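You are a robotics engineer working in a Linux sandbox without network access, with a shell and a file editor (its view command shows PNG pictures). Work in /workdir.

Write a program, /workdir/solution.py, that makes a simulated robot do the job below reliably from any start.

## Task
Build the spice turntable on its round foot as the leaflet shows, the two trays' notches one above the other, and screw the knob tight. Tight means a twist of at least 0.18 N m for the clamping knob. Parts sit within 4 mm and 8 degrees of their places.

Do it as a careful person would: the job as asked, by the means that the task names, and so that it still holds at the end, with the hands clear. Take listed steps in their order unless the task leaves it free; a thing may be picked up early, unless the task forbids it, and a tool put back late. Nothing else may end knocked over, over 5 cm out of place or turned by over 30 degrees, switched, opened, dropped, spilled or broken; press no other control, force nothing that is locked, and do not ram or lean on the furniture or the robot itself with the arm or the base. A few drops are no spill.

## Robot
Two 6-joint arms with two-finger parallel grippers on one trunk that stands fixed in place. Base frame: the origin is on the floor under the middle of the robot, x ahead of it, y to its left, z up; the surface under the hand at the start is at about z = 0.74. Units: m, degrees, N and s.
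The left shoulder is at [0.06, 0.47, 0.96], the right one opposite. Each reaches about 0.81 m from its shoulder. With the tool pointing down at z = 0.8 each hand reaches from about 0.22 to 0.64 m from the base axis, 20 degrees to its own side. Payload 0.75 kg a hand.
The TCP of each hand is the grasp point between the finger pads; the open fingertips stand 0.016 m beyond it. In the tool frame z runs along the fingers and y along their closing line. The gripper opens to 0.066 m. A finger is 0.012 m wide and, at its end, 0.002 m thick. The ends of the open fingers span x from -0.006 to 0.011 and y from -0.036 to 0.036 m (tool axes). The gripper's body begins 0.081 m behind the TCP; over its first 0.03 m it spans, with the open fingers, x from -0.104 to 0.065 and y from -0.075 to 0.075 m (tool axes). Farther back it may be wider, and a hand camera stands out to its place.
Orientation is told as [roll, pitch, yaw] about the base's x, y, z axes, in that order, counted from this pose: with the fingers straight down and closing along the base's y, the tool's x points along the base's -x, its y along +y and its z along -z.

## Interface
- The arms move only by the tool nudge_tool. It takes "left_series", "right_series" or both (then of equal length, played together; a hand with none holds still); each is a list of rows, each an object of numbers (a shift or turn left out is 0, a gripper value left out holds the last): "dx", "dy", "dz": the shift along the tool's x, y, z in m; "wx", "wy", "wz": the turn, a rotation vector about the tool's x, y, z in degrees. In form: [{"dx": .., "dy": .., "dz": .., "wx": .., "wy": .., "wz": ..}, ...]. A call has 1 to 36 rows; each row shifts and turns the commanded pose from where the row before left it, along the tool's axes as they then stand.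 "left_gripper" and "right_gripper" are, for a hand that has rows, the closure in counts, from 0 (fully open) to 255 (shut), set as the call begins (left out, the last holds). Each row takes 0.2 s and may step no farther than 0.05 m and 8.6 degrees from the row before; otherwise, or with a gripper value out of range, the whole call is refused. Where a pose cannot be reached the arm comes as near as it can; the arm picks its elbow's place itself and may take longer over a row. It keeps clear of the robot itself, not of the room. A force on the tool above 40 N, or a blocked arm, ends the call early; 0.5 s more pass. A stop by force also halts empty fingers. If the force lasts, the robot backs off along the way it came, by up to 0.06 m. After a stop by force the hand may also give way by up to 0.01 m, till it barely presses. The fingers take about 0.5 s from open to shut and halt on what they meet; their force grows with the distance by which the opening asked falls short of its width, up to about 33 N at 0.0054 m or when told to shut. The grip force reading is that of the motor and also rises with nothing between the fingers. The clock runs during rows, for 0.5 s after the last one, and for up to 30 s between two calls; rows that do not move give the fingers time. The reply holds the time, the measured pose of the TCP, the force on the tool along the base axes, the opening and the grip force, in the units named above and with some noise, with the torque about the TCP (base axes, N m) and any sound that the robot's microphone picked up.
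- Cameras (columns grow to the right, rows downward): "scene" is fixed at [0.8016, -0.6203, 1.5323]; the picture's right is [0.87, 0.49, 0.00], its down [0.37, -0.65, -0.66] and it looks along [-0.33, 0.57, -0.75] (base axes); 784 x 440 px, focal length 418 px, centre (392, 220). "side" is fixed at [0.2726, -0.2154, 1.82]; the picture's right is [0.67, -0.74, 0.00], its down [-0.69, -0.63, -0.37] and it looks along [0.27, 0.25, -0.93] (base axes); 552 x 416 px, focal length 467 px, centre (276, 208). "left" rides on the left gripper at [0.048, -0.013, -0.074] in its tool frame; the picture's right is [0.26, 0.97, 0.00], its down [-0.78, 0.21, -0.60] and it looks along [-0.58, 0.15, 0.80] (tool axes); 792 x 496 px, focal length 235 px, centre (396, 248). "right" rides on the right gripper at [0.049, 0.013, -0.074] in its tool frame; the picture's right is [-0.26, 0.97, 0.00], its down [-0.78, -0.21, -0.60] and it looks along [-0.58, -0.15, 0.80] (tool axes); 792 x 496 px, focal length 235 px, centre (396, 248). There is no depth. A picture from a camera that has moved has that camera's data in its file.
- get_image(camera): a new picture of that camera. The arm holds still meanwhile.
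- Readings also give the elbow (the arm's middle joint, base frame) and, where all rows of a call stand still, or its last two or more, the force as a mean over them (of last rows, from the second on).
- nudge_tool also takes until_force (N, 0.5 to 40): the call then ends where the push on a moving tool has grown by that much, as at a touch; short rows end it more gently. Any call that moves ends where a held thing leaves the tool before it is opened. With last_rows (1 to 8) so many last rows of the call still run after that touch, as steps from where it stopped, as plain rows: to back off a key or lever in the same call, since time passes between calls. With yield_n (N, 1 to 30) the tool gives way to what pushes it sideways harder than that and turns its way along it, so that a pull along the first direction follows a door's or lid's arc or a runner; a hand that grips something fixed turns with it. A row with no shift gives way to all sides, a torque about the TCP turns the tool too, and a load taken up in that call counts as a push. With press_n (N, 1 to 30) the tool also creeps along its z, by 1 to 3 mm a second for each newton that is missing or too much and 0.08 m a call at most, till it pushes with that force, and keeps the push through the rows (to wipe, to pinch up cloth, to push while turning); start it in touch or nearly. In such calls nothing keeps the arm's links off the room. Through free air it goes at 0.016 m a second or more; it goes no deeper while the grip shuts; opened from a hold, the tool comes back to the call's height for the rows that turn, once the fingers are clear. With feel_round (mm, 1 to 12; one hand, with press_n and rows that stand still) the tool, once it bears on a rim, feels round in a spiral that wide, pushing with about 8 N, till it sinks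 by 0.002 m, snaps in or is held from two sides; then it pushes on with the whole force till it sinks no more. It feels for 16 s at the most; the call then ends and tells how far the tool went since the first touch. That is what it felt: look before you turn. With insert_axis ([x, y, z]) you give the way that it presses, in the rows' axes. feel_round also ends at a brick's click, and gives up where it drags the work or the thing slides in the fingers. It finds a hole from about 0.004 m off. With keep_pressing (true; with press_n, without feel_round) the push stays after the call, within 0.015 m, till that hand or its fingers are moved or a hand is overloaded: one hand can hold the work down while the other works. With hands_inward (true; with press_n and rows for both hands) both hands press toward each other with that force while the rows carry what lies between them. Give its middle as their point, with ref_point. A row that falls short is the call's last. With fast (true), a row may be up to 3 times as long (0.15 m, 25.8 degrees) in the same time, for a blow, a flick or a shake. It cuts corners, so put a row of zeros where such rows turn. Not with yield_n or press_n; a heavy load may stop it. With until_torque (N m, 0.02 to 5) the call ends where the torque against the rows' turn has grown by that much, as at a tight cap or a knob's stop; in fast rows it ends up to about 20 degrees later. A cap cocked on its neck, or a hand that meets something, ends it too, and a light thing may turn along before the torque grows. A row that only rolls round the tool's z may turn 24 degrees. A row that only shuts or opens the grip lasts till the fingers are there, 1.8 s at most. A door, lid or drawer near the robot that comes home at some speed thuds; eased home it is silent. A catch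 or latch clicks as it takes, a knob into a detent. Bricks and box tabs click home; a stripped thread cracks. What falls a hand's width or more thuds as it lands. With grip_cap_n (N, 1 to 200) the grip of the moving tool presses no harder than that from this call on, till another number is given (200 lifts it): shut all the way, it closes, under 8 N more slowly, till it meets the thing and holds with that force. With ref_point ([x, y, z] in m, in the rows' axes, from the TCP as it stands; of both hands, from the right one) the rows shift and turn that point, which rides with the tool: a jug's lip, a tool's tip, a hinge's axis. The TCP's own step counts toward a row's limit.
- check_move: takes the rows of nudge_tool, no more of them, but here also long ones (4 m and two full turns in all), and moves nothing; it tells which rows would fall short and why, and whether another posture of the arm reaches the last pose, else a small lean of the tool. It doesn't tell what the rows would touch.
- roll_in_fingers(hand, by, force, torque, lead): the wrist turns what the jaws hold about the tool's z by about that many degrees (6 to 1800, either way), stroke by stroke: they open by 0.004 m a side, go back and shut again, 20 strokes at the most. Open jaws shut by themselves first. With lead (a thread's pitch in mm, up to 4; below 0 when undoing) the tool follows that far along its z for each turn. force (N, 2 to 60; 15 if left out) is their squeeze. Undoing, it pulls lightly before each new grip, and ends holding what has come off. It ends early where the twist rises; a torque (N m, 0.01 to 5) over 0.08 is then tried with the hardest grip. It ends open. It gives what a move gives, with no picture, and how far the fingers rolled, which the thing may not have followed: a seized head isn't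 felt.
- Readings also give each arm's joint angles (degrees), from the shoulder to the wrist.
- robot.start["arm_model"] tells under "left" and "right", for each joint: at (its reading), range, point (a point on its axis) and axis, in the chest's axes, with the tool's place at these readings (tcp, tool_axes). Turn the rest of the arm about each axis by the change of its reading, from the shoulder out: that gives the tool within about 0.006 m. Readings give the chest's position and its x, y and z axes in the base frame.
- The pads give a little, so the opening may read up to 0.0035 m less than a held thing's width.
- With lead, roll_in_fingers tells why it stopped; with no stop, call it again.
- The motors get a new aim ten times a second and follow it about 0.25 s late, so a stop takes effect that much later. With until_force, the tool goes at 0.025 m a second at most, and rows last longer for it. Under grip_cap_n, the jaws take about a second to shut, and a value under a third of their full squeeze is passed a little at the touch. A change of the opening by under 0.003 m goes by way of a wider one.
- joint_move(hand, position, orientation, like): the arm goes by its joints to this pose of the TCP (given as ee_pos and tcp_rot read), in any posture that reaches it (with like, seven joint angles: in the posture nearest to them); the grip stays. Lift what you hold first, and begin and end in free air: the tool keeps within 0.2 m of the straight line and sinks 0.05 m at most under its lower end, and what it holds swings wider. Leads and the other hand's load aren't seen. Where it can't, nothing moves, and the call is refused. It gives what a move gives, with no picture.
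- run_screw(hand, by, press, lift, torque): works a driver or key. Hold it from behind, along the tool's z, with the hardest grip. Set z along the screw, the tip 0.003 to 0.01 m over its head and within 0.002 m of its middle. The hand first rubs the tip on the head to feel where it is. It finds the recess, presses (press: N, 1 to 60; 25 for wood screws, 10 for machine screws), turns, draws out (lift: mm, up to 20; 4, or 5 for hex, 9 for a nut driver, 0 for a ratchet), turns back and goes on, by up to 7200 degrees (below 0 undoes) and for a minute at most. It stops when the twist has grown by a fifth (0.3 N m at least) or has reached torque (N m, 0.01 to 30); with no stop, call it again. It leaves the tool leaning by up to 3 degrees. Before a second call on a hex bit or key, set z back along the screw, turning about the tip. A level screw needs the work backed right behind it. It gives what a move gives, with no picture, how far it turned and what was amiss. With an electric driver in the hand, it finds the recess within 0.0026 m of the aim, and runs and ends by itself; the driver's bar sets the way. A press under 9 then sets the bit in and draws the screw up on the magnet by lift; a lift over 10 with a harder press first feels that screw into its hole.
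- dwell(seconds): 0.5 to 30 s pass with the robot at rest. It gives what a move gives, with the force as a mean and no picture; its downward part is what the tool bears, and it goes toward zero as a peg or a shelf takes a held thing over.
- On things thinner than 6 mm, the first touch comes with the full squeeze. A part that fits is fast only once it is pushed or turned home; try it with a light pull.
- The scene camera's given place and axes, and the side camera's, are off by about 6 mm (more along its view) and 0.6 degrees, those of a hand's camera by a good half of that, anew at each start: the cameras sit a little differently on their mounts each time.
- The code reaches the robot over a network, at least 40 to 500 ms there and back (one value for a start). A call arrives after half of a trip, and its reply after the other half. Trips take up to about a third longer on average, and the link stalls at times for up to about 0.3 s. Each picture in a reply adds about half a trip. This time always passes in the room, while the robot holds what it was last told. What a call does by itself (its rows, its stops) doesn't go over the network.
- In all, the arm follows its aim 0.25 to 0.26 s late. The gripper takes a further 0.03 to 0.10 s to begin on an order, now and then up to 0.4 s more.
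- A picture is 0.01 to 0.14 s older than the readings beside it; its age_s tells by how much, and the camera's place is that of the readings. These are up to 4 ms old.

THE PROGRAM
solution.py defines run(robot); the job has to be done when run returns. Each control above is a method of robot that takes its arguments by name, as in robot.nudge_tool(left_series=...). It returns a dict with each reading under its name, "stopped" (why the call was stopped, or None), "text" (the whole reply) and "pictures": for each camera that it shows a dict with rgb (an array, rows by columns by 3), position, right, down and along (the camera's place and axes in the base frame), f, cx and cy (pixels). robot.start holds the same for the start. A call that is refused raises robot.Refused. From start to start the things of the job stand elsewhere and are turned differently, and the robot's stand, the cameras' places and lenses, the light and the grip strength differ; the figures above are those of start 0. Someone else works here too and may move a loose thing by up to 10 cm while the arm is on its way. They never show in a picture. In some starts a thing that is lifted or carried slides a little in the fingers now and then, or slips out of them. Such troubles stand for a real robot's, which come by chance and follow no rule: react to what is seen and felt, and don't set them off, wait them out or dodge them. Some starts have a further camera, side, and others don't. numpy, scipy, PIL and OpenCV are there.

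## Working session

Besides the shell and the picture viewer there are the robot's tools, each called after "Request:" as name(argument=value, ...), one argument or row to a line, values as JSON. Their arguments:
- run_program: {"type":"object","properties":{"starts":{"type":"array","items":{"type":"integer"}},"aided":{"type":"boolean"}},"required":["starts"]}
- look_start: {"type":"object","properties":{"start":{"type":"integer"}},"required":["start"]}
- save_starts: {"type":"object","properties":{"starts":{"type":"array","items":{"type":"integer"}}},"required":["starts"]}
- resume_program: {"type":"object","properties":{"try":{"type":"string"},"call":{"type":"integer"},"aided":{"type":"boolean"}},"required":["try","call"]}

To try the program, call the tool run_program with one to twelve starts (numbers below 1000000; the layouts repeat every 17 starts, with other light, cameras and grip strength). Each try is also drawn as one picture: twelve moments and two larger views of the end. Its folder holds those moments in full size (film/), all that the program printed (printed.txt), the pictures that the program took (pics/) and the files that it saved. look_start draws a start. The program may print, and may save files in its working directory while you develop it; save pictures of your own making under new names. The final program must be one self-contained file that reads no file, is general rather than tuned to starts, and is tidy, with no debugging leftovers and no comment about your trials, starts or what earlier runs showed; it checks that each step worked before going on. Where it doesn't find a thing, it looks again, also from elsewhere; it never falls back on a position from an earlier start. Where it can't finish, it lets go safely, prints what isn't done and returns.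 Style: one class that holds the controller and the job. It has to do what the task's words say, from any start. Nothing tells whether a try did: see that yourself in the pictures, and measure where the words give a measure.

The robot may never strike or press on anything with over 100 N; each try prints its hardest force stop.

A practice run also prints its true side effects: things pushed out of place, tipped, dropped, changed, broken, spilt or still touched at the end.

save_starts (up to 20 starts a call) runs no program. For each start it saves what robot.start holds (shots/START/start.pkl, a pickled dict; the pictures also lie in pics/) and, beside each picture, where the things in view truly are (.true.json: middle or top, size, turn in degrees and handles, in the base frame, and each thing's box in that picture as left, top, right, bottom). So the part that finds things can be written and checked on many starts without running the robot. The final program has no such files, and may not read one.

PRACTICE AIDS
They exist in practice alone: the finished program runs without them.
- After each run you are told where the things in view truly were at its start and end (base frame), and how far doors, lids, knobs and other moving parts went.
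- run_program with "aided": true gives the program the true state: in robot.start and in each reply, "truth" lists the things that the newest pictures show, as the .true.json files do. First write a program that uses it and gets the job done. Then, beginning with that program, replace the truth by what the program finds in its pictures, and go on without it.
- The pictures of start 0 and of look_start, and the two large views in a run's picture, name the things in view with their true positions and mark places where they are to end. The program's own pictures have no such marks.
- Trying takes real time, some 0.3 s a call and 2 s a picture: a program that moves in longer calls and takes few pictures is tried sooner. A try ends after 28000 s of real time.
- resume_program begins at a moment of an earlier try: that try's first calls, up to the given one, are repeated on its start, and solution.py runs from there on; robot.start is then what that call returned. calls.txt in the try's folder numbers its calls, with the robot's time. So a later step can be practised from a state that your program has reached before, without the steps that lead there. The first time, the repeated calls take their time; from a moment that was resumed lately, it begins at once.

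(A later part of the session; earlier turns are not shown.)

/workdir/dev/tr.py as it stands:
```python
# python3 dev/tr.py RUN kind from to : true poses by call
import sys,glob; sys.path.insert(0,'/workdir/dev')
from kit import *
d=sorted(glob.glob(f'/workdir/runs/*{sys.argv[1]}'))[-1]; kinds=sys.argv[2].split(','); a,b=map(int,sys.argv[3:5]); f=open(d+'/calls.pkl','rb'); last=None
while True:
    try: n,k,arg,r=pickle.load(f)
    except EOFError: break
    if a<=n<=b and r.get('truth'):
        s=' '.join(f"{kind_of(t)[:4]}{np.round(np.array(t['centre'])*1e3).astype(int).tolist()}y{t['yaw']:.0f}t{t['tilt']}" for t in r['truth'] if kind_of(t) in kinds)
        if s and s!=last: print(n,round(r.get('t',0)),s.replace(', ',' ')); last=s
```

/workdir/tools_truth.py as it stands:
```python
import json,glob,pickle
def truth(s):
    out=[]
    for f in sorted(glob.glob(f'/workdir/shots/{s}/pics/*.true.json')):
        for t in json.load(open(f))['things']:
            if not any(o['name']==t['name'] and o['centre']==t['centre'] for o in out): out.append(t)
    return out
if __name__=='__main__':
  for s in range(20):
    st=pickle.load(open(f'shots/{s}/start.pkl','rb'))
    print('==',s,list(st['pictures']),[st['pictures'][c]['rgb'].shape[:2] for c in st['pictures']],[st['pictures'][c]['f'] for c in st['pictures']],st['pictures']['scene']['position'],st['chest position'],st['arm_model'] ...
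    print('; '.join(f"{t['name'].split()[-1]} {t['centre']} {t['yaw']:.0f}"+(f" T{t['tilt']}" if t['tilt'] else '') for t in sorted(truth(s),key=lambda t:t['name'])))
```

```bash
cd /workdir && ./l 034_start35 159 225 | grep -v -E "head pan|look|offer" | cut -c1-130 | awk 'NR<12 || (NR>24 && NR<50)'; python3 dev/tr.py 034_start35 bearing,foot 158 225 | cut -c1-100 | tr '\n' ';'; ./g 034 "# lined" | grep -v -- --- | awk '{print $5,$8,$9,$10,$11}' | sort | tr '\n' ';'
```

```text
[160] move l 4 by [-0 -0 30] err [0.9 -0.1 0.6] 0.2 F [0.2 0.5 -3.7] w 42.5
[161] fit bearing 92 [93] [0 1.4 -1 0.2 0.4 0.2]
[164] move l 3 by [-4.8 9.9 33.2] err [-2.3 3.9 7] 0.3 F [0.9 -3.3 -1.1] w 23.0
[166] fit bearing 27 [35, 10] [0 0 0 0 0 0]
[166] ### TROUBLE the bearing is not seen in its place ['install']
[167] push l 1 by [0 -0 0] err [-0.5 1 0.6] 0.0 F [1.3 -2 -0.3] w 23.0
[168] push r 1 by [0 -0 0] err [-0.8 -0.4 0.1] 0.1 F [-0.2 0.6 -1] w 65.5
[169] move r 16 by [-124.4 155.3 -49.4] err [7.2 -2.3 2] 0.8 F [-0.3 -2.6 -0.1] w 65.5
[171] move r 21 by [121.5 4.6 -86.6] err [-1.4 -1 2.9] 0.2 F [-1.9 -1.5 1.2] w 65.5
[174] ## study 1111 bear:e1
[174] # take bearing left cost 1.6 lean 10 drop 0.0 [0.34 0.06 0.74]
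[190] move l 10 by [-33.6 -81.7 63.4] err [0.4 1.9 3.4] 0.3 F [-1.8 2.2 0.5] w 42.1
[192] fit bearing 82 [89, 61] [-0.3 2 -0.4 0.7 -0.4 0.1]
[193] move l 4 by [3.4 -10.5 -39.3] err [0.7 1.5 2.8] 0.3 F [-1.6 3.3 -0.5] w 42.1
[194] move l 1 by [-0.7 -1.5 -2.8] err [1.2 0.4 1.3] 0.3 F [-2.6 4 -1.1] w 42.1
[196] fit bearing 79 [82, 64] [-0.5 2 0 0.6 0.2 -0.2]
[197] move l 1 by [-1.5 0.1 -0.7] err [-0.7 1.2 -3.9] 0.6 F [0.9 -3.9 -2.8] w 42.1
[198] move l 1 by [0.7 -1.2 3.9] err [-0.5 1.1 -3.6] 0.5 F [1.5 -3.7 -3.2] w 42.1
[199] move l 1 by [0.5 -1.1 3.6] err [0.6 0.4 -0.9] 0.4 F [1.7 -3.4 -2.5] w 42.1
[199] # lined bearing vision error [0.3 -0 0.1 -12.6]
[200] push l 17 by [-0.5 -0.5 -18] err [0.1 -1.3 7.8] 0.3 F [-2.8 6.7 2.5] w 42.1
[201] push l 4 by [-3.5 8.4 -18] err [3.4 -7.7 15.9] 2.1 F [-0.1 1.1 8.4] w 42.1
[202] push l 2 by [-0.4 0.8 -1.6] err [1.6 -2.5 5.1] 0.2 F [-3.5 3.6 -1.7] w 42.1
[204] fit bearing 80 [89, 35] [-0.4 1.9 -0.4 0.3 0.6 -0]
[204] ### TROUBLE the bearing has not gone in ['install', 'insert', 'check_depth']
[205] push r 1 by [0 -0 -0] err [0.3 -0.1 -0] 0.2 F [1.5 0.6 0] w 65.5
[206] push l 1 by [0 -0 0] err [-0.2 -0 0.8] 0.1 F [-2.4 6.2 -0.7] w 42.1
[207] move l 4 by [-0 -0 30] err [0.4 0.2 1.2] 0.3 F [1.6 -1.4 -3] w 42.1
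[208] fit bearing 92 [94] [-0.3 1.9 -0.6 0.4 0.9 0.4]
[209] move l 6 by [-6.5 10.9 14.2] err [-2.2 -0.3 -1.9] 0.3 F [2.5 -4.6 -2.2] w 42.1
[211] fit bearing 86 [92, 69] [-0.4 1.9 -0.4 0.6 0.6 1.1]
[212] move l 4 by [6.7 -8.3 -34.7] err [-0.4 -2 6.5] 0.4 F [-1.9 2.9 -1] w 42.1
[213] move l 1 by [0.4 2 -6.5] err [0.2 -0.7 0.6] 0.3 F [-0.1 -0.4 -0.2] w 42.1
[215] fit bearing 79 [83, 60] [-0.6 2 0.1 0.6 0.4 -0.1]
[216] move l 1 by [-0.7 0.8 -0.3] err [0 0.2 -1.1] 0.3 F [-0.9 1.9 -0.3] w 42.1
[216] # lined bearing vision error [0.8 -0.2 -0.2 -14.3]
158 300 foot[306 -29 763]y156t0 bear[278 262 748]y101t0;159 302 foot[306 -29 763]y156t0 bear[278 260 748]y101t0;160 303 foot[306 -29 763]y156t0 bear[279 260 779]y102t0;162 308 foot[306 -29 763]y156t0 bear[336 62 748]y173t0;187 345 foot[306 -29 763]y156t0 bear[338 61 748]y174t0;188 346 foot[306 -29 763]y156t0 bear[337 62 774]y174t0;190 349 foot[306 -29 763]y156t0 bear[303 -21 840]y-145t9;193 352 foot[306 -29 763]y156t0 bear[307 -29 803]y-146t8;194 353 foot[306 -29 763]y156t0 bear[307 -30 802]y-146t8;197 356 foot[306 -29 763]y156t0 bear[305 -29 797]y-147t8;198 356 foot[306 -29 763]y156t0 bear[306 -29 797]y-147t8;199 357 foot[306 -29 763]y156t0 bear[307 -30 800]y-146t9;200 361 foot[306 -29 763]y156t0 bear[306 -30 790]y-145t5;201 363 foot[306 -29 763]y156t0 bear[305 -28 788]y-145t0;202 364 foot[306 -29 763]y156t0 bear[306 -30 792]y-145t0;207 369 foot[306 -29 763]y156t0 bear[306 -30 824]y-145t1;209 371 foot[306 -29 763]y156t0 bear[299 -22 836]y-159t9;212 374 foot[306 -29 763]y156t0 bear[306 -32 807]y-159t9;213 375 foot[306 -29 763]y156t0 bear[307 -31 801]y-158t9;216 377 foot[306 -29 763]y156t0 bear[306 -30 800]y-160t9;217 382 foot[306 -29 763]y156t0 bear[306 -29 789]y-159t1;218 383 foot[306 -29 763]y156t0 bear[306 -29 788]y-159t0;219 384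 foot[306 -29 763]y156t0 bear[306 -30 788]y-159t0;bearing [-0.5 -1 -1.1 3.7];bearing [0.2 0.6 -0.6 18.6];bearing [0.3 -0 0.1 -12.6];bearing [0.3 0.1 0.3 -44.1];bearing [0.8 -0.2 -0.2 -14.3];bearing [0.9 -1.4 -0.3 2];collar [-0.1 0.1 1.2 -0.9];collar [0.8 -0 0.8 0.1];divider [-0.2 1.1 1.4 0];divider [-0.3 -0.8 0.5 0.3];divider [-0.4 0.2 0.9 -0];divider [-0.5 -1 -0.6 0.1];divider [-0.5 1.2 -0.3 -1];divider [-0.6 -0.3 -0.5 -0.1];divider [-0.6 0.1 0.2 -0.7];divider [-0.7 -0.9 -0.1 -0];divider [-1.3 -0 0.3 0.1];divider [0 -0.1 1.7 -0.1];divider [0.1 -0.5 -0 0.1];divider [0.1 0.1 0.5 -0.8];divider [0.2 0.4 -0 0.1];divider [0.3 -0.3 0.5 2.1];divider [0.3 0.1 0.5 -1];divider [0.5 -0.6 -0.4 -0.1];divider [0.5 0.3 0.1 -0.3];divider [0.7 -0 -0.9 -0.1];divider [0.7 -0.3 0.1 -0.4];divider [1.6 0.4 0.7 -0.1];divider [1.7 -0.6 -0.6 0.1];divider [2 0 -0.9 0.9];knob [0.2 0.4 1.1 25];knob [0.5 0.3 0.7 38.9];pole [-0.2 1.5 -0.3 -25.9];pole [-0.2 1.9 0.6 28.8];pole [-0.5 2.7 -0.5 -29.8];support [-0.2 -1.6 -0.2 0.4];support [-0.2 0.1 0.6 0.2];support [0.1 0.6 0.3 -0.1];support [0.5 -0.6 -0 0.9];support [0.6 -0.2 0.1 -0.7];support [0.6 -0.2 1.4 0.2];support [1.6 -2.2 -1.1 -0.1];tray [-0.8 0.1 -0.2 -1];tray [0.3 -0 -0 -0.1];tray [0.3 -0.4 -0.2 1];tray [0.3 0.4 1.1 -1.1];tray [0.8 0.2 -0.4 0.1];tray [0.9 -0.1 -0 -0.9];tube [0.2 0.6 1.2 -0.4];tube [0.5 0.1 0.8 -0.8];tube [0.5 1.5 -0.2 -1.2];
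```

```bash
cd /workdir && cat dev/dist.py | head -30; ls runs | wc -l; for r in 02 03; do python3 dev/dist.py $r 2>&1 | cut -c1-200 | head -40; done; grep -h "left the tool" runs/0*/out.txt | grep '!!' | wc -l; grep "left the tool" runs/0*/out.txt | grep '!!' | cut -c1-90
```

```text
# true moves of things while no hand is near them
import sys,glob; sys.path.insert(0,'/workdir/dev')
from kit import *
for d in sorted(sum((glob.glob(f'/workdir/runs/{a}*') for a in sys.argv[1:]),[])):
    if not os.path.exists(d+'/calls.pkl'): continue
    try: c=calls(os.path.basename(d)+'/')
    except Exception as e: print(d,'unreadable'); continue
    last={}; near={}; ev=[]; picks=0
    for n,k,a,r in c:
        if 'left_ee_pos' in r: hands=np.array([r['left_ee_pos'],r['right_ee_pos']])
        elif n==1: hands=np.zeros((2,3))
        picks+=255 in (a.get('left_gripper'),a.get('right_gripper'))
        for nm,p in last.items(): near[nm]=min(near[nm],norm(hands-p,axis=1).min())
        names=[t['name'] for t in r.get('truth') or []]
        for t in r.get('truth') or []:
            nm=t['name']; p=np.array(t['centre'])
            if names.count(nm)>1: continue
            if nm in last and norm(p-last[nm])>.008 and near[nm]>.045 and norm(hands-p,axis=1).min()>.045 and kind_of(t) not in('divider','support','tray','left board','right board'): ev.append((n,nm,np.round(last[nm]*1e3),np.round(p*1e3)))
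            last[nm]=p; near[nm]=norm(hands-p,axis=1).min()
    print(os.path.basename(d),len(c),'picks',picks,'aided' if last else '',ev[:3])
56
020_start8 92 picks 3 aided []
021_start8 61 picks 2 aided []
022_start8 32 picks 2 aided []
023_start8 48 picks 2 aided []
024_start8 119 picks 4 aided []
025_start8 1 picks 0 aided []
026_start8 68 picks 2 aided []
027_start8 14 picks 0 aided [(13, 'top collar', array([311., -15., 970.]), array([308., -23., 971.]))]
028_start8 8 picks 1 aided []
029_start8 35 picks 1 aided []
030_start8 70 picks 1 aided []
031_start8 86 picks 2 aided [(83, 'spacer tube', array([311.,  -4., 883.]), array([303.,  -6., 883.])), (83, 'top collar', array([311.,   5., 970.]), array([297.,   0., 970.])), (84, 'turntable foot',
032_start0 22 picks 0 aided []
032_start1 22 picks 0 aided []
032_start11 22 picks 0 aided []
032_start12 22 picks 0 aided []
032_start14 22 picks 0 aided []
032_start15 22 picks 0 aided []
032_start16 22 picks 0 aided []
032_start2 22 picks 0 aided []
032_start27 22 picks 0 aided []
032_start5 22 picks 0 aided []
032_start7 22 picks 0 aided []
032_start9 22 picks 0 aided []
033_start21 732 picks 25 aided []
033_start22 765 picks 10 aided [(403, 'turntable pole', array([305.,  27., 877.]), array([307.,  17., 878.])), (404, 'turntable pole', array([307.,  17., 878.]), array([305.,   6., 882.]))]
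033_start34 762 picks 26 aided [(539, 'clamping knob', array([ 393., -264.,  769.]), array([ 419., -344.,  766.])), (540, 'clamping knob', array([ 419., -344.,  766.]), array([ 406., -363.,  752.]))]
034_start35 673 picks 17 aided [(82, 'turntable foot', array([552.,  83., 763.]), array([505., 117., 763.]))]
034_start36 252 picks 7 aided [(97, 'turntable foot', array([468.,  -2., 763.]), array([535., -12., 763.]))]
034_start41 687 picks 25 aided []
034_start43 720 picks 24 aided []
034_start46 83 picks 2 aided []
034_start50 146 picks 3 aided []
8
runs/031_start8/out.txt:   !! 65 nudge_tool stopped in row 2 (right hand): the held thing 
runs/034_start35/out.txt:   !! 162 nudge_tool stopped in row 17 (left hand): the held thin
runs/034_start35/out.txt:   !! 518 nudge_tool stopped in row 9 (right hand): the held thin
runs/034_start36/out.txt:   !! 84 nudge_tool stopped in row 1 (right hand): the held thing
runs/034_start36/out.txt:   !! 123 nudge_tool stopped in row 6 (right hand): the held thin
runs/034_start36/out.txt:   !! 154 nudge_tool stopped in row 4 (right hand): the held thin
runs/034_start41/out.txt:   !! 421 nudge_tool stopped in row 9 (left hand): the held thing
runs/034_start46/out.txt:   !! 74 nudge_tool stopped in row 5 (left hand): the held thing 
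```

```bash
cd /workdir && rm -rf /tmp/src_034 && cp -r src /tmp/src_034 && cat dev/ed.py && grep -n "self.call(\|put_aside\|plan_hand_over\|hand_over\|plan_step" src/*.py dev/mock*.py | cut -c1-150; cat dev/mock.py; cat dev/mock2.py
```

```text
def sub(p,*pairs):
    p='/workdir/'+p; s=open(p).read()
    for a,b in zip(pairs[::2],pairs[1::2]):
        assert s.count(a)==1,(s.count(a),a)
        s=s.replace(a,b)
    open(p,'w').write(s)
src/50_motion.py:109:            reply = self.call("nudge_tool", **{arm.name + "_series": rows[first:first + 36]})
src/50_motion.py:196:        self.call("nudge_tool", **{arm.name + "_series": [{}], arm.name + "_gripper": counts})
src/60_handling.py:167:    def put_aside(self, thing):
src/60_handling.py:192:    def plan_hand_over(self, giver, thing):
src/60_handling.py:220:    def hand_over(self, thing):
src/60_handling.py:222:        plan = cheapest(self.plan_hand_over(arm, thing) for arm in self.arms if thing.kind in SPARE_GRIPS)
src/70_stack.py:95:            if not any(self.put_aside(thing) for thing in clear):
src/70_stack.py:178:    def plan_step(self, step, anchor, limit):
src/70_stack.py:189:            plan = self.turn_to_suit(partial(self.plan_step, step, anchor), easy)
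src/70_stack.py:192:            remedies = [(self.put_aside, thing) for thing in things]
src/70_stack.py:194:                remedies += [(self.hand_over, thing) for thing in things]
src/70_stack.py:195:                remedies += [(self.put_aside, other) for other, thing in product(self.all_of(*SMALL[1:]), things)
src/80_job.py:45:        if not self.put_aside(arm.held):
dev/mock.py:22:    def hand_over(s,t): print('HAND:',end=''); return super().hand_over(t)
dev/mock.py:27:    def put_aside(s,t): print('ASIDE:',end=''); return super().put_aside(t)
dev/mock2.py:6:    try: r=b.hand_over(t); print(r,b.pose(t)[:3,3],[np.round(a.joints/DEG) for a in b.arms if a.held],round(time.time()-t0,1),'s')
from kit import *
from f1 import truths
from tools_truth import truth
import traceback
class Mock(TurntableBuilder):
    n=0; target=0.041
    def setj(s,a,q):
        a.joints=np.array(q)
        for l,st in zip(a.links,joint_steps(a.joints)): l.step=st
    def drive(s,a,path,free=True): s.n+=1; a.push=np.zeros(3); s.setj(a,path[-1])
    def guide(s,a,*st): super().guide(a,*[(p,0*Z,n) for p,_,n in st])
    def roll(s,a,g):
        s.n+=1; s.setj(a,a.joints+np.eye(6)[5]*g); a.twist=.4*(a.width<.045)
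        k=s.built('knob')[0]; k.step[2,3]=KNOB_HOME
    def grip(s,a,o): s.n+=1; a.width=max(o,s.target) if not getattr(s,'bracing',0) or a is not s.bracing else o
    def close_on(s,p,spare=False):
        s.target=(SPARE_GRIPS if spare else PARTS)[p.thing.kind].width*MM-.0003; g=p.grasp
        print(f"{p.thing.kind[:3]}{p.arm.name[0].upper()}{getattr(p,'cost',-1):.1f}/{round(float(np.arctan2(-g[2,0],abs(g[2,2]))/DEG))}",end=' '); super().close_on(p,spare)
    def watch(s,afresh=False): s.n+=2
    def sees(s,a,t): s.n+=1; return True
    def shows(s,t,v): return True
    def hand_over(s,t): print('HAND:',end=''); return super().hand_over(t)
    def search(s): raise RuntimeError('search')
    def calibrate(s):
        for a in s.arms: s.setj(a,s.overhead(a))
    def spin(s,p,a): print(f'SPIN{a/DEG:.0f}:',end=''); super().spin(p,a)
    def put_aside(s,t): print('ASIDE:',end=''); return super().put_aside(t)
    def plan_site(s,f):
        p=super().plan_site(f); print(p and (round(float(p.goal[1,3]),2),[t.kind for t in p.clear]),end=' '); return p
    def route(s,a,g,margin=.025):
        w=super().route(a,g,margin)
        if w is None: print('\n  noway',margin,np.round(a.joints/DEG),np.round(g/DEG),np.round(s.clearance(a,np.linspace(a.joints,g,12))*1e3),s.pose(s.other(a).hand)[:3,3])
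        return w
    def tighten(s): p=s.plan_brace(np.inf); print('brace',p and (p.arm.name,round(p.cost,1)),end=' '); s.bracing=p and p.arm; super().tighten(); s.bracing=None
    def note_trouble(s,e):
        print('\n  TROUBLE',e,[f.name for f in traceback.extract_tb(e.__traceback__)][1:]); s.tr=getattr(s,'tr',0)+1
        if s.tr>0: raise KeyError
    def note_done(s,n):
        if time.time()-s.t>15: print(f'({time.time()-s.t:.0f}s)',end=' ')
        s.t=time.time(); sys.stdout.flush()
def make(s):
    r=start_of(s); r.Refused=ValueError; b=Mock(r); b.t=time.time()
    T=truths(Replay(f'032_start{s}/')) if os.path.exists(f'/workdir/runs/032_start{s}') else truth(s)
    for t in T:
        k=kind_of(t); P=true_pose(t)
        if t['tilt']: P=shift(t['centre'])@turn(Z,t['yaw']*DEG)@turn(X,t['tilt']*DEG)@shift(-shape_of(k).middle)
        b.assume(b.missing(k)[0],None,P,np.zeros(6))
    b.assume(b.missing('leaflet')[0],None,shift(b.pose(b.all_of('right board')[0])[:3,3]+(.18,.284,0)),np.zeros(6))
    return b
if __name__=='__main__':
  for s in map(int,sys.argv[1:]):
    print('==',s,end=' '); t=time.time(); b=make(s)
    try: b.run()
    except KeyError: pass
    print('| calls',b.n,round(time.time()-t),'s')
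from mock import *
for kind,R,z,xy in (('divider',turn(X,np.pi/2),.0025,(.4,.2)),('divider',turn(Z,1.2)@turn(X,-np.pi/2),.0025,(.42,-.2)),('knob',turn(X,np.pi),.024,(.4,.2)),('support',turn(X,np.pi),.026,(.4,-.2))):
    b=make(8); b.calibrate(); t=b.all_of(kind)[0]
    for o in b.all_of(*SMALL,'foot'): o.known=False
    b.assume(t,None,shift((*xy,TABLE+z))@R,np.zeros(6)); t0=time.time()
    try: r=b.hand_over(t); print(r,b.pose(t)[:3,3],[np.round(a.joints/DEG) for a in b.arms if a.held],round(time.time()-t0,1),'s')
    except RuntimeError as e: print('ERR',e)
```

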